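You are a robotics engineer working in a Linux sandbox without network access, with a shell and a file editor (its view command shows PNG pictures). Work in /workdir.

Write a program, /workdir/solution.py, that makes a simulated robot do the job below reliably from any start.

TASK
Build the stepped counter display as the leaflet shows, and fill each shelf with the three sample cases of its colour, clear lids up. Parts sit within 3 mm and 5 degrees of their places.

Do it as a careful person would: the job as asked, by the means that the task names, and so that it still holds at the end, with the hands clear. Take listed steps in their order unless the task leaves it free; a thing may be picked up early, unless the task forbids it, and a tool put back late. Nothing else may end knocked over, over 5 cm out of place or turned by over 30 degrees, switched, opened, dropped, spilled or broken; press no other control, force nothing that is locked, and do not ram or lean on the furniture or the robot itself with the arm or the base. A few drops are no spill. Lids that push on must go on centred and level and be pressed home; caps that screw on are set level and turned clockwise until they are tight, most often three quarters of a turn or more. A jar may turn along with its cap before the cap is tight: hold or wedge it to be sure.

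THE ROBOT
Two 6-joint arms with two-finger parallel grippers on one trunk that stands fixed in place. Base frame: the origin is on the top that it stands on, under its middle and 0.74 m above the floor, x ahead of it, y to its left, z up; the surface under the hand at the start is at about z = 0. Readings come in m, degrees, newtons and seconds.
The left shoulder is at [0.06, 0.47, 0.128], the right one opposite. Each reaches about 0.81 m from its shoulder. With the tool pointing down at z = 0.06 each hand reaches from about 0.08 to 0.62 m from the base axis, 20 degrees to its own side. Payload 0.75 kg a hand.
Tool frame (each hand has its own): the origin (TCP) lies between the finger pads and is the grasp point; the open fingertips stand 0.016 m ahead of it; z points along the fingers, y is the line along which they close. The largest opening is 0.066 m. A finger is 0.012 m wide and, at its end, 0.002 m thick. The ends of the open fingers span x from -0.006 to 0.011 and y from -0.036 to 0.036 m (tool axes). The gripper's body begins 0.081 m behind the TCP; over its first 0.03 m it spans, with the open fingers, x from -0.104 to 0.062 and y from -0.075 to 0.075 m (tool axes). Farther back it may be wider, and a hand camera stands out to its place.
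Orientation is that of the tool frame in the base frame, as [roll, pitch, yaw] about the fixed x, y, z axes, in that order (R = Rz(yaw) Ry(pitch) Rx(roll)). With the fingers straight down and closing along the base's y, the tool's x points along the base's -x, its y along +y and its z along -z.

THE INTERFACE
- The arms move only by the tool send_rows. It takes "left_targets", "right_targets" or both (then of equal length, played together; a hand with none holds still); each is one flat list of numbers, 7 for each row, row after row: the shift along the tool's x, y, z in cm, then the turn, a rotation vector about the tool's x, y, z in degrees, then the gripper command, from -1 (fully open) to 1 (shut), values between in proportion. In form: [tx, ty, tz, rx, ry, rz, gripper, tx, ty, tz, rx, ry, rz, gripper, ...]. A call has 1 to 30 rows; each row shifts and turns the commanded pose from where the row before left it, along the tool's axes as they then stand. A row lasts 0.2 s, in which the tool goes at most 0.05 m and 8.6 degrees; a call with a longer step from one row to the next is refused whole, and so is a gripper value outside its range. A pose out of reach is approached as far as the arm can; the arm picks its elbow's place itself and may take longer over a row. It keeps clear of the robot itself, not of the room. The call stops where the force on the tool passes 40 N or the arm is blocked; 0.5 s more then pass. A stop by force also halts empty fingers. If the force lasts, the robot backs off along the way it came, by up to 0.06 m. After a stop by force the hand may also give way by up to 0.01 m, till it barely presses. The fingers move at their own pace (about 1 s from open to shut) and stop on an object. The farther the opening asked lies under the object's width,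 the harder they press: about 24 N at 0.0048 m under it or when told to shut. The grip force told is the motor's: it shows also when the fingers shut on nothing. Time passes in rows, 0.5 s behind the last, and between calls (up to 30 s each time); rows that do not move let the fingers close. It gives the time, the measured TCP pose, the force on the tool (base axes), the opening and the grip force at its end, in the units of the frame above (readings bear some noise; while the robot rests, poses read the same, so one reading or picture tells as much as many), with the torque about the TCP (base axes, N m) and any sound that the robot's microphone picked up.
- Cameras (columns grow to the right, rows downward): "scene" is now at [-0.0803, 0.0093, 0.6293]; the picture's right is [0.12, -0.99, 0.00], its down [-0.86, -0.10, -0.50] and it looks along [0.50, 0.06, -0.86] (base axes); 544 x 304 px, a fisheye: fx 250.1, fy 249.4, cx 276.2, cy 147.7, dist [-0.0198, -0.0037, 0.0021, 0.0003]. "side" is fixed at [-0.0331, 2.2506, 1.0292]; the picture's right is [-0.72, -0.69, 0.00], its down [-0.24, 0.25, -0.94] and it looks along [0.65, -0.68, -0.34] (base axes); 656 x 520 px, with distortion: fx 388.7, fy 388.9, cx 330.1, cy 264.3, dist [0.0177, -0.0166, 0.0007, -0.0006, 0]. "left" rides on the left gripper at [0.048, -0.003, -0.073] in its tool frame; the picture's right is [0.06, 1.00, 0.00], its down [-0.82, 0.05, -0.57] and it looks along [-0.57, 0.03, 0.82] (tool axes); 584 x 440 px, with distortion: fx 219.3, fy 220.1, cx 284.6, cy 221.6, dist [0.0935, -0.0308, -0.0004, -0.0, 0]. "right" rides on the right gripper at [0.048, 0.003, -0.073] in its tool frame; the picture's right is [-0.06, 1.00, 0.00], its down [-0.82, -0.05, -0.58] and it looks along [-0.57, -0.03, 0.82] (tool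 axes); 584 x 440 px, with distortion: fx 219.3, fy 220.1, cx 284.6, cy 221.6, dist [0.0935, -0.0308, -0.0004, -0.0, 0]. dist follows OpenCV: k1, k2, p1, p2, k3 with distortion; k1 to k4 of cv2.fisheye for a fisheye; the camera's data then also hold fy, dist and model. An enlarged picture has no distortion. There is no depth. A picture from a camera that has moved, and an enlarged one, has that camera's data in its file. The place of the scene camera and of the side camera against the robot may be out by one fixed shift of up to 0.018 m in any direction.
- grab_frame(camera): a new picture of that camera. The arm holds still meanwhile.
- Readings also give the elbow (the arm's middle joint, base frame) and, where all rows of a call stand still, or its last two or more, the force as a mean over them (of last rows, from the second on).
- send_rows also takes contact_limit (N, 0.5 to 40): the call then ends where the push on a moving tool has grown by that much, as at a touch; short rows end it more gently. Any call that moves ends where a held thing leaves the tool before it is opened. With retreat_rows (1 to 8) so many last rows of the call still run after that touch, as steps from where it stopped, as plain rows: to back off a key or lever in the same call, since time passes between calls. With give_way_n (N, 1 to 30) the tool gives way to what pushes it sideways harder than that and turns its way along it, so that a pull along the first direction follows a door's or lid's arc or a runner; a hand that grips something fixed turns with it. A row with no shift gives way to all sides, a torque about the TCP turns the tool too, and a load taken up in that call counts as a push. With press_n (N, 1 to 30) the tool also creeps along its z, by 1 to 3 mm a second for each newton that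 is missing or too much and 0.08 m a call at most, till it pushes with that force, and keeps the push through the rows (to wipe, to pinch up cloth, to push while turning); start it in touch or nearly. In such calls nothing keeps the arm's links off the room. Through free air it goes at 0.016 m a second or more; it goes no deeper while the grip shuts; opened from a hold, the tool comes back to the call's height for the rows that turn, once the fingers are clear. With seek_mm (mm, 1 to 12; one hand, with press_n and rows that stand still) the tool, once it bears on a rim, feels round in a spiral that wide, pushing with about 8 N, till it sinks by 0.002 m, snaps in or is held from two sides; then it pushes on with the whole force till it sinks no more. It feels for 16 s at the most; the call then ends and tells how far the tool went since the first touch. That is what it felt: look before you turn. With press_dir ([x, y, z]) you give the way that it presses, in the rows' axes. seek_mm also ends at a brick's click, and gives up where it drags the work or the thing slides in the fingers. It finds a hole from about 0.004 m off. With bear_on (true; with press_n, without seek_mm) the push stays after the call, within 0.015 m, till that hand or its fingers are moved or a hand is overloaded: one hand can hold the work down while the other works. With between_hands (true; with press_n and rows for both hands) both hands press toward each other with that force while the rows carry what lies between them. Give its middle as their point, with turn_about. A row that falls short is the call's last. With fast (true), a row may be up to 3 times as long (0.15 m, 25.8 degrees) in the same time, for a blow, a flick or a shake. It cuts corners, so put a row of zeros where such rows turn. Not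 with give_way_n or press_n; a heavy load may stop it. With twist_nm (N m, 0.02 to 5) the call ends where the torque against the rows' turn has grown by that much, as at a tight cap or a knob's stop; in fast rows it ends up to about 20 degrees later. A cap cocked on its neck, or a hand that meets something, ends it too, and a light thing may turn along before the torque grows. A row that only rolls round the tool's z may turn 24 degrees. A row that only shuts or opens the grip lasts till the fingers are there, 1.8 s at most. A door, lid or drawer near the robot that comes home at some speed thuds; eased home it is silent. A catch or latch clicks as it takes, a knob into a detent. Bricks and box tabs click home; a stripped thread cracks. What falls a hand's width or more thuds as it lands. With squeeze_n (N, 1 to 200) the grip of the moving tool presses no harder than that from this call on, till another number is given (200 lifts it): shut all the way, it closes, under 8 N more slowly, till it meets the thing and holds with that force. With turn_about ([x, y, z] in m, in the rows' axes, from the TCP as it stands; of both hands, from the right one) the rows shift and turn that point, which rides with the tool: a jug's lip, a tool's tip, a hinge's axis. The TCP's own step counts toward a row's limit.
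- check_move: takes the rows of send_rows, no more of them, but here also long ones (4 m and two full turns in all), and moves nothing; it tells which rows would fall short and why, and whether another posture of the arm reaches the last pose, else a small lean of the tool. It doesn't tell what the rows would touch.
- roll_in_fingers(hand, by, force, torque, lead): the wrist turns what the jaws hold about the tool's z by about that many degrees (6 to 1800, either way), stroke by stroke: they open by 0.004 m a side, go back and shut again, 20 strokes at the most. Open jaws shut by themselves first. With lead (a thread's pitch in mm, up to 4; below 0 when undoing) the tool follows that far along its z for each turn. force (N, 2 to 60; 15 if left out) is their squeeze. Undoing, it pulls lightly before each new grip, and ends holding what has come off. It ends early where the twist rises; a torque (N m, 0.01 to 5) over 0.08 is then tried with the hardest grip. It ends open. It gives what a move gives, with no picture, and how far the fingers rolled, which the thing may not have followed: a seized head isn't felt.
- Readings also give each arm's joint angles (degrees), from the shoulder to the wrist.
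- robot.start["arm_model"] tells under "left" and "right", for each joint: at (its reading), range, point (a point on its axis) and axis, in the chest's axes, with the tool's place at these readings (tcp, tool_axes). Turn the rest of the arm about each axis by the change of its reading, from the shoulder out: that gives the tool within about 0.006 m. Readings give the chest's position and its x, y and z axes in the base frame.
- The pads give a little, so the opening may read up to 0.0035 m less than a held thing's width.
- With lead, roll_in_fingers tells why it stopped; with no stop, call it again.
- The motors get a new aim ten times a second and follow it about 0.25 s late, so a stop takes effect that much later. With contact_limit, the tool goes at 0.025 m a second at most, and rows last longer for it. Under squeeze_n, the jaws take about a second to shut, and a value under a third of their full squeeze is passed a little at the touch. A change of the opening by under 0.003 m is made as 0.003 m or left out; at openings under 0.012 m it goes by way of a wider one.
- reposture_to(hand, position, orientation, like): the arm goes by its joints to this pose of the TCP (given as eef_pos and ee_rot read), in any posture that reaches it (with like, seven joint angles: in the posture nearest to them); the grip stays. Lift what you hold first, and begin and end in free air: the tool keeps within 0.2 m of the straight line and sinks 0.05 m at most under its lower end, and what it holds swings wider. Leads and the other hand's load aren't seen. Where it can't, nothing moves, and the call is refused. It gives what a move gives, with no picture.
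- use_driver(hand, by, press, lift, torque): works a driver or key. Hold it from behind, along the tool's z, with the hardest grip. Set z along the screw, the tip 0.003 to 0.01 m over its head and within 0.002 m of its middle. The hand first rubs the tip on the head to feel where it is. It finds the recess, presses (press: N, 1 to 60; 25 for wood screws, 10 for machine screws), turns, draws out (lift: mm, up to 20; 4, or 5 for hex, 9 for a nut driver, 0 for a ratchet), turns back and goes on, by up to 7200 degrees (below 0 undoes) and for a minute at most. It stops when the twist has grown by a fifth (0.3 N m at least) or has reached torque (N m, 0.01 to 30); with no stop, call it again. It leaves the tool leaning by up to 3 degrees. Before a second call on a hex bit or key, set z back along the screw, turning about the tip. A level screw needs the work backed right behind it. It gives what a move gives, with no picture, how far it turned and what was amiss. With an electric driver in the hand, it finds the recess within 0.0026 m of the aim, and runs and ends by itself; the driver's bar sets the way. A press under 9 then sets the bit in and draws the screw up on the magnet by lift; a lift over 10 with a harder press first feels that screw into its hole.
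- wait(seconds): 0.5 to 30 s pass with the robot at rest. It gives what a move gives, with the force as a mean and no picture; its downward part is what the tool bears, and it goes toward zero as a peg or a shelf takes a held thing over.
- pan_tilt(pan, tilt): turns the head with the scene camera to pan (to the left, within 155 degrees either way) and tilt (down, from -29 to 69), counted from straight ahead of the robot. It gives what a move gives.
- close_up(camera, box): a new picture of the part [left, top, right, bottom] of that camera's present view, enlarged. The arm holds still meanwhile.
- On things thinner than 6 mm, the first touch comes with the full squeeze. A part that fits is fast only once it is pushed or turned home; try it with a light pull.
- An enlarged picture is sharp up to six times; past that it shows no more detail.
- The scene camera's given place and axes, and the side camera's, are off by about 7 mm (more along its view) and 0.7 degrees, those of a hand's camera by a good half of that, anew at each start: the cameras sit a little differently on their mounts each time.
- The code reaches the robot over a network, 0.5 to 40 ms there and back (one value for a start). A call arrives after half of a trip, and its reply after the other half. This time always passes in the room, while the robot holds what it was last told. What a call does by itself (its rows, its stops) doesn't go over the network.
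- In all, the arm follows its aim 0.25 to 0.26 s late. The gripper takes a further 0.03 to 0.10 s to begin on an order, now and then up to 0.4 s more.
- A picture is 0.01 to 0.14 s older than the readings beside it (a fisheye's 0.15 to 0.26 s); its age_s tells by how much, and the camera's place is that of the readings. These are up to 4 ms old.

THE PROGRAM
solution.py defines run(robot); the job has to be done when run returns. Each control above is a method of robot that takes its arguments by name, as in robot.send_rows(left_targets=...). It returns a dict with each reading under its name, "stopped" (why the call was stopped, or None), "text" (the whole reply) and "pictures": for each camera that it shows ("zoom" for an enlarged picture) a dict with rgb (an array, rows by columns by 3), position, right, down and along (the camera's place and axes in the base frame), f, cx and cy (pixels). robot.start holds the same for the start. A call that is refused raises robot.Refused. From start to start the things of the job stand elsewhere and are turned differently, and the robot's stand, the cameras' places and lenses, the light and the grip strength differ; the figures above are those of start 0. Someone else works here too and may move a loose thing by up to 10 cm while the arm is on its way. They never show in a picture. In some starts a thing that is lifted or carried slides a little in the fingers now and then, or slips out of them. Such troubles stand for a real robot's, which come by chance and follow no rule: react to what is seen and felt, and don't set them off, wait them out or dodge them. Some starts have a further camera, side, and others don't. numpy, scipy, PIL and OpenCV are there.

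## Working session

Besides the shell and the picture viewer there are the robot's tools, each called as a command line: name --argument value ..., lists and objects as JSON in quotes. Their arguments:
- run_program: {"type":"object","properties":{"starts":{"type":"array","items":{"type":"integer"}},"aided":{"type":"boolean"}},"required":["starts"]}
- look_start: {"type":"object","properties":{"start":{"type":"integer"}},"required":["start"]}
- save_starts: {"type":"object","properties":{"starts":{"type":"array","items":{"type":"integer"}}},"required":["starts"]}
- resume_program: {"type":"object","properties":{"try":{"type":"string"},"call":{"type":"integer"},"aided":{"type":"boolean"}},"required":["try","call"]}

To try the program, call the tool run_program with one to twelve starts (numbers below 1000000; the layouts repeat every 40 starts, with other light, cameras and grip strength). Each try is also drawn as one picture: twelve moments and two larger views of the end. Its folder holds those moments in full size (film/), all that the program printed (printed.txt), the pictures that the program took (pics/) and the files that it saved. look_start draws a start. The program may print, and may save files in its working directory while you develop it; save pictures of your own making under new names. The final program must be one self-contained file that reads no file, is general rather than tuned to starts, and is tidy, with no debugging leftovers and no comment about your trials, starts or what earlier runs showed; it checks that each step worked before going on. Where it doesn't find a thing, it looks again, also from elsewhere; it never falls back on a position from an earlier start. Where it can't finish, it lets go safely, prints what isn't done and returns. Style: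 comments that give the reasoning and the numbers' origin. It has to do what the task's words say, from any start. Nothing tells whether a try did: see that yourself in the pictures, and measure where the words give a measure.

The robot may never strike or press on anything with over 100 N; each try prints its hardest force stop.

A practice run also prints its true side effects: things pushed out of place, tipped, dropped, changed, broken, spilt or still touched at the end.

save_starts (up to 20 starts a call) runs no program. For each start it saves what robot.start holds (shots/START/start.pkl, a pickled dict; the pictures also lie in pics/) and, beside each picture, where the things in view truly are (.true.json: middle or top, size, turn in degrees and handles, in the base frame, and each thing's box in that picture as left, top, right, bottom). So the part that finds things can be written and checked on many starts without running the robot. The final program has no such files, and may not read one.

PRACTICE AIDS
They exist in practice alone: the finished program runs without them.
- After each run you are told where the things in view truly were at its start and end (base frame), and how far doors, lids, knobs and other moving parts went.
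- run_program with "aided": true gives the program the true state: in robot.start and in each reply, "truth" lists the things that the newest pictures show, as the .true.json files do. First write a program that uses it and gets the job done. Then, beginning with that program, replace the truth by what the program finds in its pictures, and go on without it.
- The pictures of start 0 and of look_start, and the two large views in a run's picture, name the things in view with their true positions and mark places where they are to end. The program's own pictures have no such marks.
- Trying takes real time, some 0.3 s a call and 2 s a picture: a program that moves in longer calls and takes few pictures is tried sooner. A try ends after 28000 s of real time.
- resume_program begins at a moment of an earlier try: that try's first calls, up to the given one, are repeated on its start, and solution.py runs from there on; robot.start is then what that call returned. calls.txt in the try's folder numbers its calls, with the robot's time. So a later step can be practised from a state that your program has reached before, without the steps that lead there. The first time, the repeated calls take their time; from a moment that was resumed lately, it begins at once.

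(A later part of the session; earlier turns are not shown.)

```bash
cd /workdir/dev; for s in 60 62 66 69; do echo == $s; ./lg 61:$s 'SLIP|TROUBLE|sighted|fallen|FILL|PLACED|pkl|CRASH|guesses' 150 | tail -60; done; ls ../runs/061_start60 | head -50
```

```text
== 60
fallen shelf 0.28 [-5.1 -14.6 9.1 0.2 22.8 -0.2] [347.8 35.5 74.6 -80.9 -20.7 139.0]
FILL shelf pink [60.0 0.0 33.0] left 0 [390.9 45.2 -0.3 -0.0 0.0 154.0] False
TROUBLE no hand can bring the pink shelf to its place
  guesses [(5 0.0) (5 0.0) (65 0.88) (65 0.88) (64 0.88) (39 0.62) (60 0.87) (9 0.44) (15 0.43) (65 0.87) (65 0.87) (29 0.0) (24 0.0) (40 0.62)]
  pkl sight 689
sighted [0.7 -5.1 -60.4 35.7 -24.7 -9.3] [385.4 43.1 15.7 -7.4 13.7 150.0]
  guesses [(136 0.71) (136 0.71) (136 0.71) (136 0.71) (136 0.71) (136 0.71) (136 0.71) (136 0.71) (136 0.71) (136 0.71) (136 0.71)]
  pkl match 694
fallen shelf 0.71 [5.4 6.0 11.1 0.7 -2.8 -0.3] [377.2 42.7 26.8 -3.4 13.6 149.6]
FILL shelf pink [60.0 0.0 33.0] left 0.73 [376.7 42.2 26.6 -3.2 14.6 149.0] [0.0 0.2 18.4 -119.3 119.3 15.7]
PLACED shelf pink [49.3  1.8 -7.2] 21.9
PLACED shelf pink [-0.6 -0.  -0.2] 0.2
FILL shelf teal [8.0 0.0 55.0] right 0.5 [459.7 -321.2 4.0 0.0 0.0 170.7] [-0.0 -35.5 19.1 -107.3 107.3 33.8]
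SLIP shelf 9 30
TROUBLE the right arm stopped: forced: the held thing left the tool
  guesses [(20 0.46) (6 0.0) (4 0.0) (6 0.0) (35 0.92) (34 0.83) (16 0.0) (21 0.44) (19 0.41) (14 0.38) (12 0.39) (7 0.33) (11 0.31) (23 0.47)]
  pkl sight 802
sighted [62.2 -21.9 46.7 -9.6 43.3 0.1] [406.6 -291.5 54.7 -64.1 -16.5 164.9]
  guesses [(21 0.28) (28 0.31) (30 0.32) (29 0.33) (35 0.32) (6 0.22) (3 0.21) (18 0.26) (47 0.37) (11 0.25) (46 0.36)]
  pkl match 807
fallen shelf 0.37 [-6.1 -5.5 3.1 6.5 -4.3 0.7] [408.9 -287.3 62.0 -57.3 -6.9 166.7]
  guesses [(21 0.28) (6 0.26) (8 0.24) (19 0.28) (22 0.31) (24 0.37) (14 0.26) (12 0.26) (40 0.34) (8 0.26) (45 0.39)]
  pkl match 812
fallen shelf 0.39 [-6.2 1.8 -8.5 8.4 -7.9 0.0] [417.0 -292.6 52.4 -51.5 -4.6 167.6]
  guesses [(19 0.27) (30 0.31) (25 0.29) (29 0.3) (34 0.31) (27 0.28) (20 0.29) (24 0.29) (43 0.37) (17 0.0) (52 0.38)]
  pkl match 817
fallen shelf 0.38 [-6.0 -3.2 -3.4 10.2 -7.2 -0.1] [413.3 -288.5 56.8 -52.2 -2.1 166.6]
FILL shelf teal [8.0 0.0 55.0] right 0.36 [460.8 -322.2 3.8 0.0 -0.0 -7.7] [0.0 32.7 19.0 113.4 113.4 -25.1]
SLIP shelf 22 30
TROUBLE the right arm stopped: forced: the held thing left the tool
  guesses [(8 0.26) (9 0.33) (18 0.0) (95 0.92) (95 0.92) (95 0.92) (95 0.92) (15 0.31) (13 0.28) (23 0.34) (95 0.92) (94 0.91) (94 0.91) (94 0.91)]
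  pkl sight 852
sighted [-24.9 -22.6 -81.5 -10.7 27.7 10.0] [480.8 -203.4 14.7 -16.0 23.4 83.0]
  guesses [(175 0.74) (175 0.74) (175 0.74) (175 0.74) (175 0.74) (175 0.74) (176 0.74) (175 0.74) (175 0.74) (175 0.74) (175 0.74)]
  pkl match 857
fallen shelf 0.74 [0.8 2.6 2.8 0.3 0.5 -0.6] [478.6 -201.2 17.0 -16.2 23.8 82.3]
FILL shelf teal [8.0 0.0 55.0] right 0 [478.6 -201.2 17.0 -16.2 23.8 82.3] False
PLACED shelf teal [-150.1   83.1  -42. ] 52.2
TROUBLE no hand can bring the teal shelf to its place
FILL shelf teal [8.0 0.0 55.0] right 0 [480.0 -202.8 13.5 -14.7 23.9 82.8] False
PLACED shelf teal [-152.4   83.2  -34.2] 53.0
TROUBLE no hand can bring the teal shelf to its place
FILL shelf teal [8.0 0.0 55.0] right 0 [479.2 -201.8 21.3 -17.4 23.3 83.3] False
PLACED shelf teal [-151.5   83.5  -38.3] 52.5
TROUBLE no hand can bring the teal shelf to its place
FILL shelf teal [8.0 0.0 55.0] right 0 [479.3 -202.9 17.2 -15.8 23.9 83.1] False
PLACED shelf teal [-151.    83.6  -38.7] 52.7
TROUBLE no hand can bring the teal shelf to its place
FILL shelf teal [8.0 0.0 55.0] right 0 [479.8 -203.1 16.6 -15.8 23.7 82.8] False
PLACED shelf teal [-150.4   83.3  -38.9] 52.7
TROUBLE no hand can bring the teal shelf to its place
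FILL shelf teal [8.0 0.0 55.0] right 0 [480.0 -203.1 16.6 -16.2 23.5 82.5] False
PLACED shelf teal [-151.2   83.   -38.7] 52.5
TROUBLE no hand can bring the teal shelf to its place
FILL shelf teal [8.0 0.0 55.0] right 0 [479.4 -202.8 16.8 -15.5 24.3 82.9] False
PLACED shelf teal [-150.4   83.   -38.7] 52.5
TROUBLE no hand can bring the teal shelf to its place
FILL shelf teal [8.0 0.0 55.0] right 0 [480.1 -202.9 16.7 -16.4 23.4 83.0] False
PLACED shelf teal [-149.9   83.   -42. ] 52.0
TROUBLE no hand can bring the teal shelf to its place
== 62
fallen shelf 0.54 [5.2 -19.5 -26.6 -9.5 -36.5 3.2] [525.1 -177.1 8.6 -2.6 7.0 134.0]
  guesses [(-1 0.19) (-20 0.13) (20 0.28) (14 0.0) (20 0.0) (19 0.0) (-5 0.18) (8 0.23) (0 0.2) (9 0.23) (4 0.21)]
  pkl match 562
fallen shelf 0.0 [6.3 12.7 24.7 5.4 6.1 -0.3] [484.9 -163.9 52.0 -44.1 44.0 120.0]
  guesses [(-7 0.18) (-12 0.0) (42 0.32) (18 0.26) (36 0.35) (21 0.27) (12 0.24) (13 0.24) (-18 0.17) (-12 0.23) (-4 0.0)]
  pkl match 567
fallen shelf 0.32 [-1.0 -22.6 -15.1 -9.7 -18.7 1.6] [527.7 -171.3 20.5 -23.5 15.8 132.7]
TROUBLE the pink shelf is nowhere to be seen
  guesses [(22 0.45) (8 0.0) (6 0.0) (36 0.54) (24 0.42) (24 0.42) (8 0.0) (24 0.46) (21 0.44) (18 0.43) (35 0.53) (12 0.0) (8 0.0) (11 0.31)]
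  pkl sight 623
sighted [-0.1 -4.7 -6.4 -10.1 0.7 -0.1] [510.8 -176.1 29.9 -46.3 24.8 128.4]
  guesses [(9 0.24) (3 0.0) (42 0.38) (28 0.3) (46 0.36) (41 0.36) (18 0.26) (17 0.25) (5 0.0) (9 0.0) (10 0.0)]
  pkl match 628
fallen shelf 0.36 [-0.9 -8.0 -17.2 0.3 -18.8 -0.0] [524.4 -179.7 17.0 -24.2 16.1 132.6]
  guesses [(21 0.26) (51 0.36) (51 0.36) (48 0.35) (95 0.51) (47 0.35) (-4 0.26) (-14 0.2) (-20 0.18) (3 0.0) (1 0.2)]
  pkl match 633
fallen shelf 0.51 [5.3 -11.4 -22.8 0.2 -36.9 -0.1] [525.6 -177.1 8.5 -3.2 7.1 134.0]
  guesses [(25 0.32) (29 0.31) (24 0.28) (57 0.4) (28 0.3) (21 0.27) (6 0.22) (5 0.22) (9 0.0) (10 0.23) (12 0.0)]
  pkl match 638
fallen shelf 0.4 [6.2 -13.3 -28.2 -0.6 -22.3 0.0] [528.9 -178.1 3.8 -20.5 13.4 133.5]
TROUBLE the pink shelf is nowhere to be seen
  guesses [(22 0.46) (8 0.0) (5 0.0) (35 0.54) (24 0.43) (24 0.43) (9 0.0) (22 0.45) (20 0.43) (41 0.76) (34 0.53) (12 0.0) (3 0.0) (8 0.28)]
  pkl sight 690
sighted [-0.0 -22.8 2.0 11.2 -1.1 0.0] [526.3 -159.2 29.8 -39.2 36.3 124.0]
  guesses [(19 0.26) (11 0.23) (8 0.23) (1 0.0) (-5 0.0) (93 0.5) (13 0.24) (14 0.26) (13 0.24) (10 0.23) (12 0.24)]
  pkl match 695
fallen shelf 0.5 [3.7 4.0 -22.0 -3.1 -26.6 2.2] [526.9 -173.4 12.1 -10.3 19.6 130.1]
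  guesses [(19 0.26) (20 0.26) (24 0.27) (25 0.27) (76 0.51) (2 0.0) (10 0.23) (19 0.27) (2 0.21) (25 0.27) (2 0.21)]
  pkl match 700
fallen shelf 0.51 [4.2 5.8 -27.4 -8.7 -29.5 3.5] [526.7 -177.6 8.3 -9.3 12.7 133.6]
  guesses [(11 0.24) (-10 0.0) (41 0.32) (-4 0.19) (-3 0.21) (-5 0.19) (13 0.24) (19 0.25) (-10 0.17) (1 0.2) (-4 0.25)]
  pkl match 705
fallen shelf 0.32 [5.7 -10.8 -28.2 -10.5 -22.6 2.3] [539.0 -167.7 3.1 -18.4 14.0 133.2]
TROUBLE the pink shelf is nowhere to be seen
  guesses [(22 0.45) (9 0.0) (7 0.0) (37 0.54) (25 0.42) (24 0.41) (10 0.0) (26 0.47) (21 0.43) (19 0.43) (36 0.52) (12 0.0) (25 0.41) (4 0.0)]
  pkl sight 760
sighted [3.7 22.1 -20.5 -31.7 -0.1 -0.9] [512.3 -183.0 17.1 -55.3 0.7 133.9]
  guesses [(8 0.0) (14 0.0) (19 0.27) (34 0.3) (50 0.36) (19 0.28) (23 0.27) (31 0.3) (30 0.29) (28 0.29) (34 0.31)]
  pkl match 765
fallen shelf 0.36 [0.7 -7.2 -10.5 13.4 -18.2 -2.0] [522.5 -179.2 10.5 -27.0 7.8 135.6]
  guesses [(-6 0.18) (-5 0.0) (-5 0.0) (-1 0.2) (107 0.54) (4 0.22) (14 0.24) (0 0.0) (-3 0.21) (14 0.24) (13 0.25)]
  pkl match 771
fallen shelf 0.54 [-3.2 -12.6 -7.1 1.5 -6.1 -1.2] [525.4 -176.1 16.6 -47.2 -0.5 135.2]
  guesses [(5 0.0) (-3 0.0) (7 0.0) (-1 0.2) (-2 0.0) (15 0.25) (2 0.21) (7 0.0) (-2 0.0) (16 0.25) (3 0.0)]
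  pkl match 777
fallen shelf 0.25 [-3.2 -15.0 -0.4 8.7 -0.9 0.8] [522.4 -172.6 22.1 -50.1 10.8 132.8]
TROUBLE the pink shelf is nowhere to be seen
  guesses [(21 0.45) (8 0.0) (4 0.0) (35 0.54) (28 0.52) (24 0.43) (7 0.0) (23 0.46) (20 0.43) (39 0.73) (34 0.53) (12 0.0) (12 0.0) (12 0.3)]
  pkl sight 829
sighted [-3.3 -23.9 12.0 22.9 0.0 1.0] [519.3 -162.5 33.1 -43.8 26.9 127.7]
  guesses [(13 0.24) (5 0.0) (27 0.0) (4 0.0) (1 0.0) (12 0.24) (14 0.24) (15 0.24) (14 0.24) (12 0.24) (12 0.23)]
  pkl match 834
fallen shelf 0.0 [3.6 3.3 -27.6 1.5 2.3 -0.1] [525.4 -177.5 10.2 -45.6 29.6 126.3]
  guesses [(-5 0.18) (100 0.53) (43 0.37) (82 0.51) (90 0.52) (-5 0.0) (-5 0.27) (0 0.2) (-10 0.17) (-3 0.19) (7 0.0)]
  pkl match 839
fallen shelf 0.53 [4.8 2.7 -29.2 -2.1 -36.1 0.7] [525.7 -177.4 8.1 -2.9 7.0 134.0]
  guesses [(32 0.31) (35 0.35) (2 0.21) (35 0.31) (33 0.3) (34 0.35) (21 0.27) (6 0.29) (-7 0.18) (42 0.34) (-1 0.2)]
  pkl match 844
fallen shelf 0.34 [0.3 10.0 -20.1 -6.1 -13.7 0.3] [519.5 -179.8 18.8 -31.0 13.7 133.4]
TROUBLE the pink shelf is nowhere to be seen
== 66
  pkl match 475
fallen shelf 0.87 [20.5 -45.7 -7.6 -2.9 -16.8 -8.4] [494.0 -282.1 24.5 19.5 22.0 39.7]
FILL shelf pink [60.0 0.0 33.0] right 0.96 [494.0 -282.1 24.5 19.5 22.0 39.7] [-0.0 -1.7 17.9 122.0 122.0 -10.7]
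TROUBLE the shelf is not where it was
  guesses [(18 0.0) (32 0.0) (86 0.94) (86 0.94) (86 0.94) (9 0.0) (13 0.0) (20 0.34) (32 0.0) (32 0.0) (87 0.94) (87 0.94) (12 0.37) (20 0.47)]
  pkl sight 497
sighted [-38.9 39.6 25.5 -1.0 32.8 21.2] [466.7 -275.7 66.2 14.7 47.6 54.2]
  guesses [(21 0.28) (-5 0.19) (-3 0.0) (13 0.0) (-1 0.0) (7 0.0) (19 0.28) (25 0.31) (9 0.25) (10 0.0) (13 0.27)]
  pkl match 503
fallen shelf 0.31 [7.8 -5.5 -27.3 0.5 12.7 -3.1] [452.7 -276.7 40.9 7.9 59.5 53.4]
  guesses [(9 0.0) (11 0.0) (1 0.2) (1 0.24) (-1 0.0) (12 0.26) (23 0.29) (7 0.23) (26 0.29) (17 0.28) (1 0.2)]
  pkl match 509
fallen shelf 0.29 [-1.6 -0.4 -25.1 0.0 12.6 -6.5] [448.2 -280.9 50.0 6.1 59.4 50.3]
  guesses [(15 0.26) (-2 0.19) (24 0.3) (-4 0.0) (-2 0.0) (-4 0.18) (20 0.28) (23 0.29) (12 0.26) (4 0.0) (1 0.2)]
  pkl match 515
fallen shelf 0.3 [22.4 4.8 7.2 -1.4 11.2 -3.8] [475.9 -253.9 62.1 6.7 57.3 53.2]
FILL shelf pink [60.0 0.0 33.0] right 0.74 [512.3 -283.9 4.7 -0.1 -0.0 21.8] [-0.0 -4.1 19.1 -110.4 110.4 29.6]
TROUBLE the shelf is not where it was
  guesses [(13 0.0) (33 0.0) (93 0.94) (93 0.94) (93 0.94) (10 0.0) (10 0.0) (7 0.0) (34 0.0) (34 0.0) (93 0.94) (93 0.94) (27 0.45) (11 0.0)]
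  pkl sight 539
sighted [-4.3 3.3 -0.7 -0.9 -2.3 -2.4] [462.9 -277.3 69.7 14.0 45.2 51.9]
  guesses [(11 0.0) (-3 0.18) (-2 0.18) (26 0.37) (25 0.35) (12 0.0) (7 0.24) (18 0.29) (26 0.31) (8 0.0) (35 0.34)]
  pkl match 544
fallen shelf 0.34 [6.3 11.9 -25.3 -0.4 14.9 -12.2] [440.1 -268.3 54.7 1.8 59.1 42.8]
  guesses [(11 0.29) (15 0.31) (17 0.0) (7 0.32) (15 0.37) (26 0.0) (3 0.26) (29 0.43) (11 0.29) (3 0.0) (14 0.0)]
  pkl match 549
fallen shelf 0.43 [-52.3 36.8 -10.9 1.2 15.9 -7.3] [413.7 -297.0 107.2 4.9 60.7 47.1]
  guesses [(7 0.0) (-3 0.0) (7 0.0) (10 0.0) (2 0.0) (7 0.0) (14 0.26) (13 0.0) (27 0.31) (7 0.0) (15 0.0)]
  pkl match 554
fallen shelf 0.31 [-9.2 10.2 -21.3 0.1 15.1 -7.7] [438.4 -280.9 64.6 4.1 59.4 47.0]
FILL shelf pink [60.0 0.0 33.0] right 0.8 [512.4 -284.5 5.0 -0.2 -0.0 21.7] [-0.0 -17.7 19.0 -113.4 113.4 25.1]
TROUBLE the shelf is not where it was
  guesses [(13 0.0) (32 0.0) (90 0.94) (90 0.94) (90 0.94) (12 0.0) (6 0.0) (20 0.35) (32 0.0) (32 0.0) (90 0.94) (90 0.94) (27 0.46) (11 0.0)]
  pkl sight 578
sighted [-3.6 6.4 5.5 -0.4 2.6 -0.1] [461.6 -275.4 73.3 12.4 47.3 52.5]
  guesses [(10 0.0) (-6 0.0) (-3 0.0) (8 0.0) (5 0.0) (4 0.0) (25 0.3) (25 0.3) (29 0.31) (24 0.3) (11 0.0)]
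  pkl match 583
fallen shelf 0.31 [2.0 3.5 -25.6 0.2 12.4 -11.7] [441.8 -276.0 56.6 2.0 59.1 43.2]
  guesses [(9 0.0) (-4 0.0) (7 0.0) (4 0.0) (-6 0.0) (17 0.26) (26 0.31) (29 0.32) (27 0.32) (0 0.0) (11 0.0)]
  pkl match 589
fallen shelf 0.32 [-21.1 2.3 -20.6 0.8 12.5 -6.5] [438.4 -293.7 71.8 4.6 59.4 47.9]
  guesses [(9 0.0) (11 0.0) (-4 0.0) (9 0.0) (4 0.0) (6 0.0) (-4 0.17) (5 0.23) (0 0.2) (26 0.3) (13 0.0)]
  pkl match 595
fallen shelf 0.3 [-14.9 16.3 -21.6 0.6 12.4 -8.2] [431.2 -280.6 74.8 3.8 59.3 46.3]
FILL shelf pink [60.0 0.0 33.0] right 0.71 [512.3 -283.9 4.7 -0.1 -0.0 21.8] [-0.0 -20.5 19.1 -107.3 107.3 33.8]
TROUBLE the shelf is not where it was
  guesses [(13 0.0) (91 0.94) (91 0.94) (91 0.94) (92 0.94) (10 0.0) (10 0.0) (24 0.36) (33 0.0) (33 0.0) (91 0.94) (91 0.94) (26 0.44) (20 0.47)]
  pkl sight 619
sighted [7.6 -4.6 -2.0 1.2 -10.4 0.4] [465.5 -272.6 56.8 18.2 38.2 50.5]
  guesses [(-11 0.2) (0 0.0) (35 0.38) (20 0.34) (11 0.0) (26 0.39) (23 0.36) (16 0.33) (35 0.43) (30 0.37) (18 0.33)]
  pkl match 624
fallen shelf 0.43 [-6.0 15.0 -18.4 -0.4 22.5 -4.5] [441.7 -268.5 53.0 6.3 59.1 50.3]
  guesses [(-9 0.17) (29 0.31) (-1 0.19) (7 0.24) (16 0.0) (16 0.25) (21 0.29) (2 0.21) (19 0.26) (-2 0.19) (10 0.0)]
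  pkl match 629
fallen shelf 0.31 [-35.1 -2.4 -6.6 -0.2 22.7 -3.3] [446.7 -302.0 64.7 6.8 59.4 51.4]
  guesses [(24 0.29) (-3 0.0) (-3 0.19) (18 0.28) (-2 0.0) (4 0.0) (16 0.26) (22 0.29) (20 0.27) (-9 0.16) (9 0.0)]
  pkl match 635
fallen shelf 0.29 [-1.5 2.9 18.8 -2.4 20.6 -5.2] [475.4 -271.8 73.1 5.1 56.5 49.9]
FILL shelf pink [60.0 0.0 33.0] right 0.66 [512.4 -283.9 4.6 -0.1 -0.0 21.8] [0.0 -25.5 16.5 -127.3 127.3 0.0]
TROUBLE the shelf is not where it was
== 69
fallen shelf 0.26 [29.3 18.2 10.7 -0.1 3.1 -0.3] [401.1 -41.8 49.8 -40.4 26.6 79.6]
  guesses [(9 0.25) (12 0.25) (11 0.26) (4 0.22) (14 0.27) (23 0.33) (4 0.22) (0 0.2) (7 0.23) (12 0.25) (12 0.25)]
  pkl match 587
fallen shelf 0.33 [23.6 3.9 4.2 6.3 37.5 0.9] [415.2 -50.8 51.0 -59.1 58.1 65.8]
  guesses [(0 0.2) (9 0.23) (9 0.23) (10 0.23) (11 0.24) (8 0.22) (20 0.28) (17 0.27) (18 0.27) (11 0.25) (8 0.23)]
  pkl match 592
fallen shelf 0.28 [32.1 16.8 7.4 0.1 2.6 -0.3] [403.3 -41.9 45.8 -39.9 26.3 79.8]
TROUBLE the pink shelf is nowhere to be seen
  guesses [(13 0.39) (13 0.33) (6 0.27) (15 0.35) (7 0.0) (4 0.0) (4 0.0) (11 0.31) (15 0.33) (13 0.31) (4 0.24) (6 0.0) (8 0.27) (13 0.3)]
  pkl sight 645
sighted [-11.5 11.8 15.2 -1.2 -6.4 -0.5] [401.6 -70.0 80.3 -34.4 18.3 82.4]
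  guesses [(-9 0.16) (7 0.23) (-2 0.0) (10 0.25) (0 0.2) (19 0.31) (5 0.22) (7 0.23) (5 0.22) (14 0.25) (12 0.24)]
  pkl match 650
fallen shelf 0.31 [17.7 17.2 10.0 6.6 40.7 2.1] [385.4 -49.4 75.5 -57.5 55.4 68.2]
  guesses [(1 0.2) (6 0.22) (-7 0.17) (11 0.24) (13 0.25) (14 0.25) (10 0.24) (11 0.24) (11 0.24) (4 0.21) (-3 0.0)]
  pkl match 655
fallen shelf 0.25 [11.1 -21.1 -14.8 8.5 -2.9 -6.7] [425.9 -69.6 66.3 -26.0 19.7 74.7]
  guesses [(7 0.23) (2 0.0) (8 0.0) (11 0.0) (4 0.0) (8 0.24) (0 0.2) (2 0.21) (8 0.23) (10 0.24) (3 0.21)]
  pkl match 661
fallen shelf 0.0 [-10.2 -24.3 18.3 2.8 1.1 4.8] [421.4 -68.6 105.5 -32.4 22.8 86.0]
TROUBLE the pink shelf is nowhere to be seen
  guesses [(9 0.31) (11 0.33) (4 0.0) (14 0.35) (2 0.0) (5 0.0) (6 0.0) (10 0.3) (14 0.33) (14 0.32) (12 0.31) (5 0.26) (10 0.31) (14 0.32)]
  pkl sight 713
sighted [9.7 -17.9 -23.2 3.2 2.2 1.1] [423.8 -75.4 59.5 -33.3 22.6 82.2]
  guesses [(6 0.22) (9 0.23) (10 0.23) (5 0.21) (7 0.22) (8 0.22) (15 0.26) (16 0.26) (15 0.26) (7 0.22) (1 0.0)]
  pkl match 718
fallen shelf 0.26 [33.9 26.5 11.5 1.0 2.6 1.1] [400.2 -40.4 45.4 -34.3 25.7 82.3]
  guesses [(2 0.2) (-2 0.19) (-8 0.17) (-3 0.0) (6 0.22) (12 0.26) (15 0.26) (14 0.26) (14 0.25) (20 0.28) (8 0.23)]
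  pkl match 723
fallen shelf 0.28 [33.6 27.6 11.7 1.8 2.8 1.3] [399.2 -40.5 45.6 -33.7 26.5 82.2]
  guesses [(-4 0.22) (6 0.22) (2 0.21) (15 0.24) (12 0.24) (12 0.24) (12 0.25) (18 0.28) (9 0.26) (13 0.25) (14 0.25)]
  pkl match 728
fallen shelf 0.28 [36.8 18.3 -0.9 0.2 15.2 0.3] [409.8 -45.6 34.9 -44.2 34.9 78.1]
TROUBLE the pink shelf is nowhere to be seen
  guesses [(11 0.35) (11 0.33) (10 0.31) (6 0.26) (3 0.0) (0 0.0) (7 0.0) (12 0.32) (15 0.33) (8 0.27) (9 0.27) (21 0.36) (10 0.28) (19 0.35)]
  pkl sight 782
sighted [29.7 12.1 16.6 -5.2 19.3 -3.1] [413.7 -41.2 53.9 -51.9 33.0 75.0]
  guesses [(10 0.24) (3 0.21) (2 0.21) (11 0.24) (11 0.24) (8 0.26) (15 0.26) (14 0.29) (19 0.29) (17 0.29) (19 0.29)]
  pkl match 787
fallen shelf 0.29 [-19.0 -20.6 -15.4 -1.3 25.5 -6.7] [431.8 -64.8 65.5 -71.1 48.1 58.0]
  guesses [(6 0.22) (14 0.31) (13 0.28) (5 0.25) (6 0.22) (17 0.32) (5 0.22) (1 0.2) (4 0.21) (3 0.21) (-1 0.2)]
  pkl match 792
fallen shelf 0.32 [-17.5 -2.5 -35.6 5.8 17.0 -1.9] [417.1 -80.5 49.0 -58.9 48.5 63.7]
  guesses [(14 0.27) (12 0.26) (-4 0.18) (-1 0.0) (3 0.0) (5 0.0) (17 0.28) (16 0.28) (16 0.3) (17 0.29) (18 0.28)]
  pkl match 797
fallen shelf 0.28 [-24.2 -17.8 -11.2 0.3 25.7 -3.7] [427.6 -64.3 71.4 -69.5 50.9 59.9]
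TROUBLE the pink shelf is nowhere to be seen
  guesses [(11 0.35) (5 0.0) (11 0.32) (6 0.28) (3 0.0) (4 0.0) (7 0.0) (11 0.3) (16 0.34) (17 0.35) (11 0.28) (7 0.0) (5 0.24) (15 0.32)]
  pkl sight 846
sighted [-34.2 13.7 -10.2 5.5 -18.1 4.1] [394.8 -68.8 72.6 -33.7 24.2 82.6]
  guesses [(-9 0.17) (2 0.0) (-11 0.16) (-2 0.19) (-4 0.19) (26 0.3) (9 0.23) (3 0.0) (11 0.24) (6 0.22) (3 0.0)]
  pkl match 851
fallen shelf 0.3 [9.6 -18.3 5.9 11.9 15.5 -2.2] [413.4 -58.1 73.7 -35.6 43.6 72.6]
  guesses [(15 0.25) (2 0.21) (-3 0.19) (7 0.22) (6 0.0) (9 0.23) (7 0.22) (12 0.24) (15 0.26) (12 0.24) (10 0.23)]
  pkl match 856
fallen shelf 0.26 [29.5 -1.2 -0.1 -2.0 15.6 -1.5] [398.8 -45.4 54.9 -47.0 34.5 77.4]
  guesses [(10 0.23) (-2 0.2) (-1 0.19) (9 0.23) (11 0.23) (-1 0.0) (12 0.24) (10 0.23) (14 0.25) (6 0.22) (2 0.0)]
  pkl match 861
fallen shelf 0.25 [29.4 2.7 5.4 -1.2 8.7 -1.3] [394.5 -42.1 58.8 -41.2 29.7 79.5]
TROUBLE the pink shelf is nowhere to be seen
calls.txt
film
film.png
log.txt
look001.pkl
look002.pkl
look003.pkl
look004.pkl
look005.pkl
look006.pkl
look007.pkl
look008.pkl
look009.pkl
look010.pkl
look011.pkl
look012.pkl
look013.pkl
look014.pkl
look015.pkl
look016.pkl
look017.pkl
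look018.pkl
look019.pkl
look020.pkl
look021.pkl
look022.pkl
look023.pkl
look024.pkl
look025.pkl
look026.pkl
look027.pkl
look028.pkl
look029.pkl
look030.pkl
look031.pkl
look032.pkl
look033.pkl
look034.pkl
look035.pkl
look036.pkl
look037.pkl
look038.pkl
look039.pkl
look040.pkl
look041.pkl
look042.pkl
look043.pkl
look044.pkl
look045.pkl
look046.pkl
```

```bash
cd /workdir/dev; ls ../runs/061_start62/*.jpg | grep -v ov | head -30; ls ../runs/061_start66/*.jpg | grep -v ov| head -30; ls ../runs/061_start69/*.jpg | grep -v ov | head; ls ../runs/061_start62/film; cat sheet.py ov.py; cat harness.py
```

```text
../runs/061_start62/match309.jpg
../runs/061_start62/match356.jpg
../runs/061_start62/match361.jpg
../runs/061_start62/match366.jpg
../runs/061_start62/match423.jpg
../runs/061_start62/match429.jpg
../runs/061_start62/match434.jpg
../runs/061_start62/match491.jpg
../runs/061_start62/match496.jpg
../runs/061_start62/match501.jpg
../runs/061_start62/match557.jpg
../runs/061_start62/match562.jpg
../runs/061_start62/match567.jpg
../runs/061_start62/match628.jpg
../runs/061_start62/match633.jpg
../runs/061_start62/match638.jpg
../runs/061_start62/match695.jpg
../runs/061_start62/match700.jpg
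../runs/061_start62/match705.jpg
../runs/061_start62/match765.jpg
../runs/061_start62/match771.jpg
../runs/061_start62/match777.jpg
../runs/061_start62/match834.jpg
../runs/061_start62/match839.jpg
../runs/061_start62/match844.jpg
../runs/061_start62/sight304.jpg
../runs/061_start62/sight351.jpg
../runs/061_start62/sight418.jpg
../runs/061_start62/sight485.jpg
../runs/061_start62/sight552.jpg
../runs/061_start66/match316.jpg
../runs/061_start66/match321.jpg
../runs/061_start66/match326.jpg
../runs/061_start66/match355.jpg
../runs/061_start66/match360.jpg
../runs/061_start66/match366.jpg
../runs/061_start66/match395.jpg
../runs/061_start66/match401.jpg
../runs/061_start66/match407.jpg
../runs/061_start66/match436.jpg
../runs/061_start66/match441.jpg
../runs/061_start66/match446.jpg
../runs/061_start66/match475.jpg
../runs/061_start66/match503.jpg
../runs/061_start66/match509.jpg
../runs/061_start66/match515.jpg
../runs/061_start66/match544.jpg
../runs/061_start66/match549.jpg
../runs/061_start66/match554.jpg
../runs/061_start66/match583.jpg
../runs/061_start66/match589.jpg
../runs/061_start66/match595.jpg
../runs/061_start66/match624.jpg
../runs/061_start66/match629.jpg
../runs/061_start66/match635.jpg
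../runs/061_start66/sight311.jpg
../runs/061_start66/sight350.jpg
../runs/061_start66/sight390.jpg
../runs/061_start66/sight431.jpg
../runs/061_start66/sight470.jpg
../runs/061_start69/match315.jpg
../runs/061_start69/match320.jpg
../runs/061_start69/match325.jpg
../runs/061_start69/match382.jpg
../runs/061_start69/match387.jpg
../runs/061_start69/match392.jpg
../runs/061_start69/match449.jpg
../runs/061_start69/match454.jpg
../runs/061_start69/match459.jpg
../runs/061_start69/match515.jpg
00_0s.png
01_53s.png
02_116s.png
03_166s.png
04_260s.png
05_406s.png
06_641s.png
07_866s.png
08_1103s.png
09_1290s.png
10_1624s.png
11_1971s.png
import cv2,sys,numpy as np,glob
d=glob.glob('/workdir/runs/%03d_start%s'%(int(sys.argv[1].split(':')[0]),sys.argv[1].split(':')[1]))[0]
ims=[]
for n in sys.argv[2:]:
    im=cv2.imread(glob.glob(f'{d}/pics/{int(n):03d}_*.png')[0]); s=min(400/im.shape[1],330/im.shape[0]); im=cv2.resize(im,None,fx=s,fy=s,interpolation=cv2.INTER_AREA)
    im=np.pad(im,((0,330-im.shape[0]),(0,400-im.shape[1]),(0,0))); cv2.putText(im,n,(4,18),0,0.6,(0,255,255),2); ims.append(im)
while len(ims)%4: ims.append(ims[0]*0)
cv2.imwrite('/workdir/dev/v/t.png',np.vstack([np.hstack(ims[i:i+4]) for i in range(0,len(ims),4)]))
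# python3 ov.py RUN[:start] n n ... [r]   (r: replay the looks with the present code)
from harness import *
import time,a_geom
ks=[int(k) for k in sys.argv[2:] if k!='r']; ims=[]
for k in ks:
    if 'r' in sys.argv:
        import h_work; h_work.log=print
        s,a,kw=load_look(sys.argv[1],k); t=time.time(); im=picture(s.look(*a,**kw),f'{k} {a[1].name}'); print('  %.1fs'%(time.time()-t))
    else: im=cv2.imread(f'{rdir(sys.argv[1])}/ov{k:03d}.jpg')
    ims+=[im[:,i:i+584] for i in range(0,im.shape[1],584)]
sheet(ims,2 if len(ims)<5 else 3,scale=1 if len(ims)<5 else 0.8)
# development wrapper: counts calls, saves state, looks (for offline replay) and overlays
import sys,pickle,os,traceback; sys.path.insert(0,'/workdir/src'); sys.path.insert(0,'/workdir/dev')
import c_vision
from dv import *
class Proxy:
    def __init__(s,robot,n=0): s.__dict__.update(robot=robot,n=n,start=robot.start,Refused=robot.Refused,last=robot.start,tape=None)
    def __getattr__(s,name):
        if name.startswith('__'): raise AttributeError(name)
        def f(**k):
            s.n+=1; s.last=r=getattr(s.robot,name)(**k)
            if s.tape is not None: s.tape.append(pack(r))
            return r
        return f
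    def __reduce__(s): return (int,())
def pack(r):
    r={k:v for k,v in r.items() if k!='text'}
    if r.get('pictures'): r['pictures']={c:{**m,'rgb':cv2.imencode('.png',m['rgb'])[1]} for c,m in r['pictures'].items()}
    return r
def dumps(s,*extra):
    views,s.views=s.views,[]
    for o in (s,*s.arms):
        if o.lens is not None: o.lens={**o.lens,'rgb':np.zeros(o.lens['rgb'].shape[:2]+(0,))}
    b=pickle.dumps((s,*extra)); s.views=views; return b
def save(s,tag):
    open(f'state_{tag}.pkl','wb').write(dumps(s,s.robot.n)); log('STATE',tag,'call',s.robot.n)
def rdir(run):
    run=str(run); n,_,st=run.partition(':'); return glob.glob(f'/workdir/runs/{int(n):03d}_start{st or "*"}')[0]
def load_state(robot,run,tag):
    s,n=pickle.load(open(f'{rdir(run)}/state_{tag}.pkl','rb')); s.robot=Proxy(robot,n); renew(s)
    for a in s.arms: a.robot=s.robot
    return s
class Tape:
    def __init__(s,t): s.t=list(t)
    def __getattr__(s,name):
        def f(**k):
            r=dict(s.t.pop(0))
            if r.get('pictures'): r['pictures']={c:{**m,'rgb':cv2.imdecode(m['rgb'],1)} for c,m in r['pictures'].items()}
            return r
        return f
def load_look(run,k):
    b,tape=pickle.load(open(f'{rdir(run)}/look{k:03d}.pkl','rb')); s,a,kw=pickle.loads(b); s.robot=Tape(tape); return renew(s),a,kw
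K=[0]
def picture(fit,label=''):
    ims=[draw(v,fit.pieces,label,1.4) for v,_ in fit.sights]
    H=max(i.shape[0] for i in ims); return np.hstack([np.pad(i,((0,H-i.shape[0]),(0,0),(0,0))) for i in ims])
def watch(cls):
    look=cls.look
    def wrapped(self,*a,**k):
        K[0]+=1; self.last_fit=None; b=dumps(self,a,k); self.robot.tape=[]; log('   ov',K[0],'after call',self.robot.n)
        try: return look(self,*a,**k)
        finally:
            pickle.dump((b,self.robot.tape),open(f'look{K[0]:03d}.pkl','wb')); self.robot.tape=None
            if self.last_fit: cv2.imwrite(f'ov{K[0]:03d}.jpg',picture(self.last_fit,f'{K[0]} {a[1].name}')); self.last_fit=None
    cls.look=wrapped
    def checkpoint(self): self.count=getattr(self,'count',0)+1; save(self,str(self.count))
    cls.checkpoint=checkpoint
    from e_arm import Trouble
    def loud(f):
        def g(*a):
            try: return f(*a)
            except Trouble: raise
            except Exception: log('CRASH',traceback.format_exc()[-1500:]); raise
        return g
    for n in('step','recover','first_survey'): setattr(cls,n,loud(getattr(cls,n)))
def guarded(f):
    def run(robot):
        try: f(robot)
        except Exception: print(traceback.format_exc()[-900:])
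    return run
def renew(s):
    import d_shapes as D
    new={n:getattr(D,n+'_shape')() for n in('plinth','cheek','shelf','case','header','easel')}; s.shapes.update(new)
    for t in s.things:
        if t.name in new: t.shape=new[t.name]
        if not hasattr(t,'seat'): t.seat=pose((0,np.sign(t.local[1,3])*.088,.008)) if t.name=='cheek' else None
        if t.seat is not None and t.name=='cheek': t.seat[2,3]=D.BOARD*MM
        if t.seat is not None and t.name=='shelf': t.seat[2,3]=(D.BOARD+D.STEPS[t.colour][1])*MM
    return s
_renew=renew
def renew(s):
    for k,v in dict(tried=[],fallen=None).items():
        if not hasattr(s,k): setattr(s,k,v)
    return _renew(s)
def go_on(s,steps,trouble=None):
    """the build loop, for so many steps"""
    from e_arm import Trouble
    fewest=len(s.places())
    for _ in range(steps):
        s.checkpoint()
        try:
            if trouble: s.recover(trouble); trouble=None
            if not s.step(): break
        except Trouble as new: log('TROUBLE',new); print('T:',str(new)[:70]); trouble=new; s.troubles+=1
        if len(s.places())<fewest: s.troubles,s.tried,fewest=0,[],len(s.places())
    print('places left',len(s.places()))
```

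```bash
cd /workdir/dev; python3 - <<'E'
import cv2,numpy as np
rows=[]
for f in ['061_start62/sight552.jpg','061_start62/match557.jpg','061_start66/sight470.jpg','061_start66/match475.jpg','061_start66/match503.jpg','061_start69/match315.jpg']:
    im=cv2.imread('../runs/'+f); print(im.shape)
    for i in range(0,im.shape[1],584):
        p=im[:,i:i+584]; 
        if p.shape[1]<100: continue
        s=min(430/p.shape[1],340/p.shape[0]); p=cv2.resize(p,None,fx=s,fy=s,interpolation=cv2.INTER_AREA)
        rows.append(np.pad(p,((0,340-p.shape[0]),(0,430-p.shape[1]),(0,0))))
while len(rows)%4: rows.append(rows[0]*0)
cv2.imwrite('v/t.png',np.vstack([np.hstack(rows[i:i+4]) for i in range(0,len(rows),4)]))
E
```

```text
(544, 544, 3)
(544, 1128, 3)
(544, 544, 3)
(544, 1128, 3)
(544, 1128, 3)
(544, 1128, 3)
```

View /workdir/dev/v/t.png

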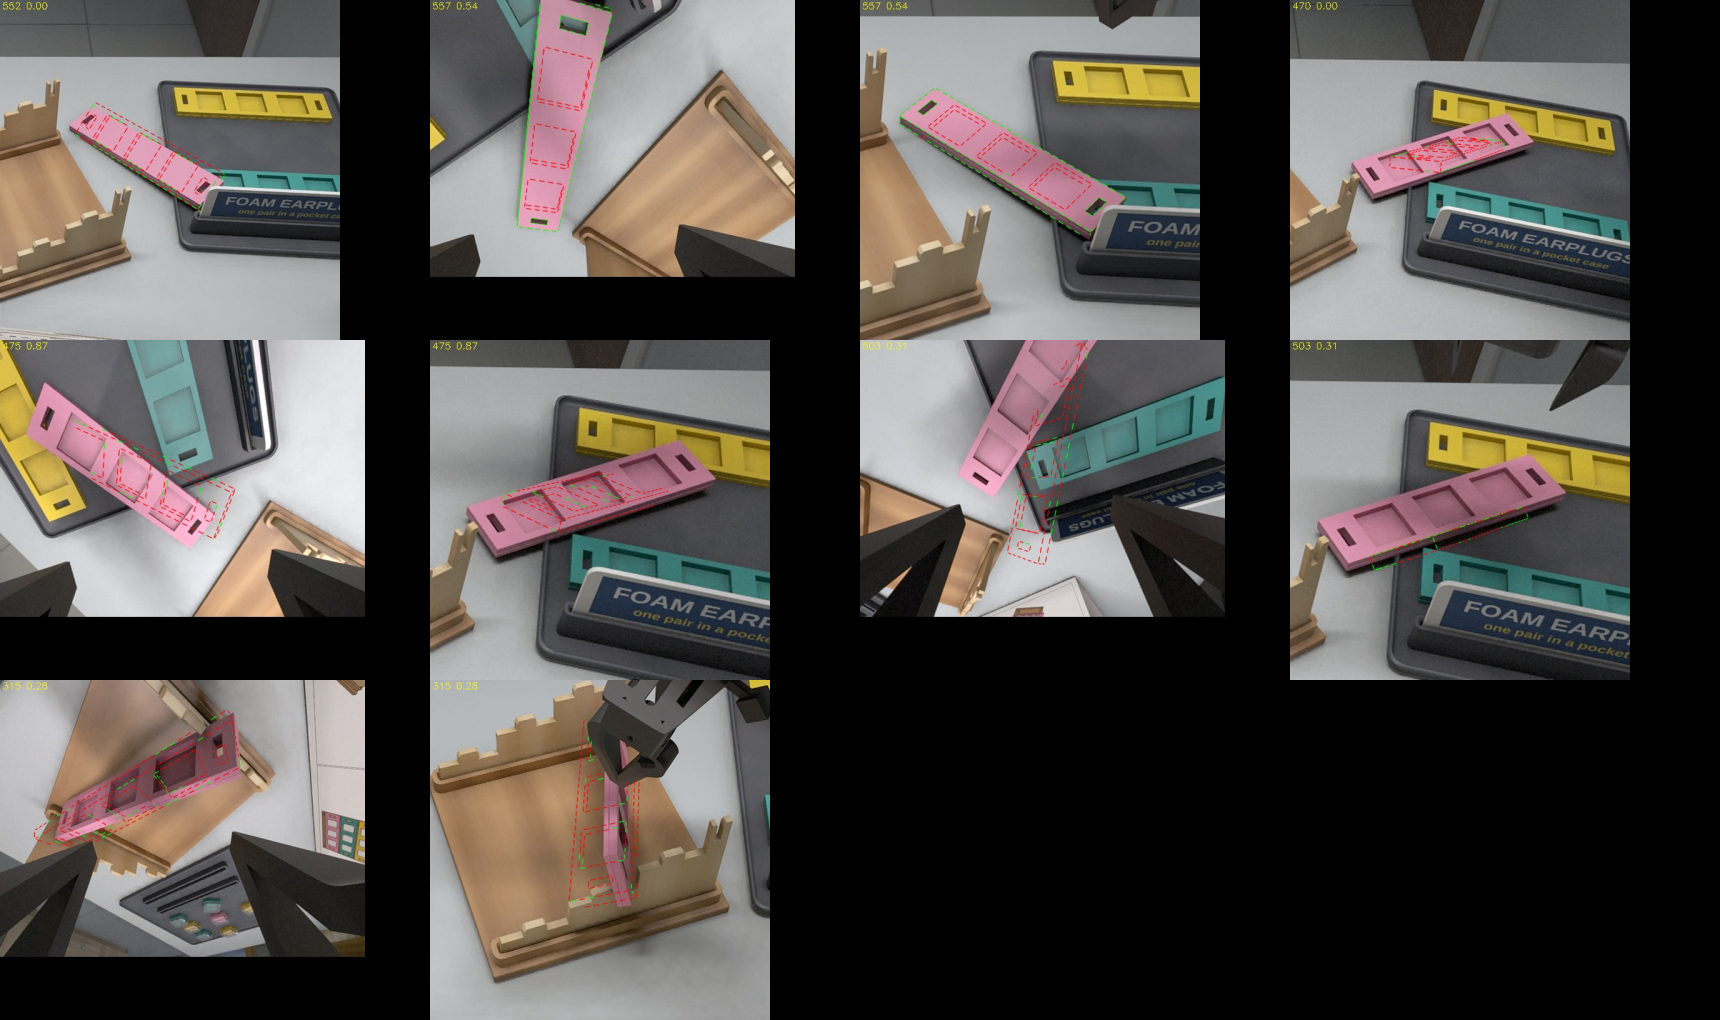

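```bash
cd /workdir/runs; grep -l "left the tool" */printed.txt */log.txt 2>/dev/null | cut -d/ -f1 | sort -u | tr '\n' ' '; echo; for d in $(ls -d 04[0-9]_* 05[0-9]_* 060_*); do n=$(cat $d/printed.txt 2>/dev/null | grep -c "left the tool"); f=$(cat $d/printed.txt 2>/dev/null| grep -c forced); echo -n "$d:$n/$f "; done; echo; head -5 060_start20/calls.txt; grep -n "left the tool" 060_start20/calls.txt | cut -c1-300
```

```text
045_start14 045_start16 048_start6 055_start44 055_start51 056_start51 056_start80 058_start80 058_start82 059_start120 060_start20 061_start60 061_start62 061_start66 061_start69 
040_start0:0/0 040_start10:0/0 040_start3:0/0 040_start5:0/0 041_start10:0/0 041_start2:0/0 041_start4:0/0 041_start5:0/0 041_start6:0/0 041_start7:0/0 041_start8:0/0 041_start9:0/0 042_start0:0/0 043_start0:0/0 044_start1:0/0 044_start11:0/0 044_start12:0/0 044_start4:0/0 044_start6:0/0 044_start8:0/0 045_start13:0/0 045_start14:1/0 045_start15:0/0 045_start16:1/0 045_start4:0/0 045_start6:0/0 046_start14:0/0 047_start1:0/0 047_start13:0/0 047_start14:0/0 047_start15:0/0 047_start6:0/0 048_start13:0/0 048_start14:0/0 048_start17:0/0 048_start18:0/0 048_start19:0/0 048_start6:2/0 049_start6:0/0 050_start17:0/0 051_start17:0/0 052_start40:0/0 052_start41:0/0 052_start42:0/0 052_start43:0/0 053_start17:0/0 054_start17:0/0 055_start44:1/0 055_start45:0/0 055_start46:0/0 055_start47:0/0 055_start48:0/0 055_start49:0/0 055_start50:0/0 055_start51:1/0 055_start52:0/0 055_start53:0/0 055_start54:0/0 055_start56:0/0 056_start44:0/0 056_start51:1/0 056_start55:0/0 056_start57:0/0 056_start58:0/0 056_start59:0/0 056_start6:0/0 056_start80:1/0 057_start51:0/0 057_start80:0/0 057_start81:0/0 057_start82:0/0 057_start83:0/0 057_start84:0/0 057_start86:0/0 057_start93:0/0 058_start51:0/0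 058_start80:1/0 058_start81:0/0 058_start82:1/0 058_start83:0/0 058_start84:0/0 058_start86:0/0 058_start93:0/0 059_start120:1/0 059_start133:0/0 059_start134:0/0 060_start20:2/0 060_start21:0/0 060_start22:0/0 060_start23:0/0 060_start24:0/0 060_start25:0/0 060_start26:0/0 060_start27:0/0 060_start28:0/0 060_start29:0/0 
1 0.9 s reposture_to
2 4.8 s send_rows
3 5.7 s reposture_to
4 9.6 s send_rows
5 10.5 s send_rows
```

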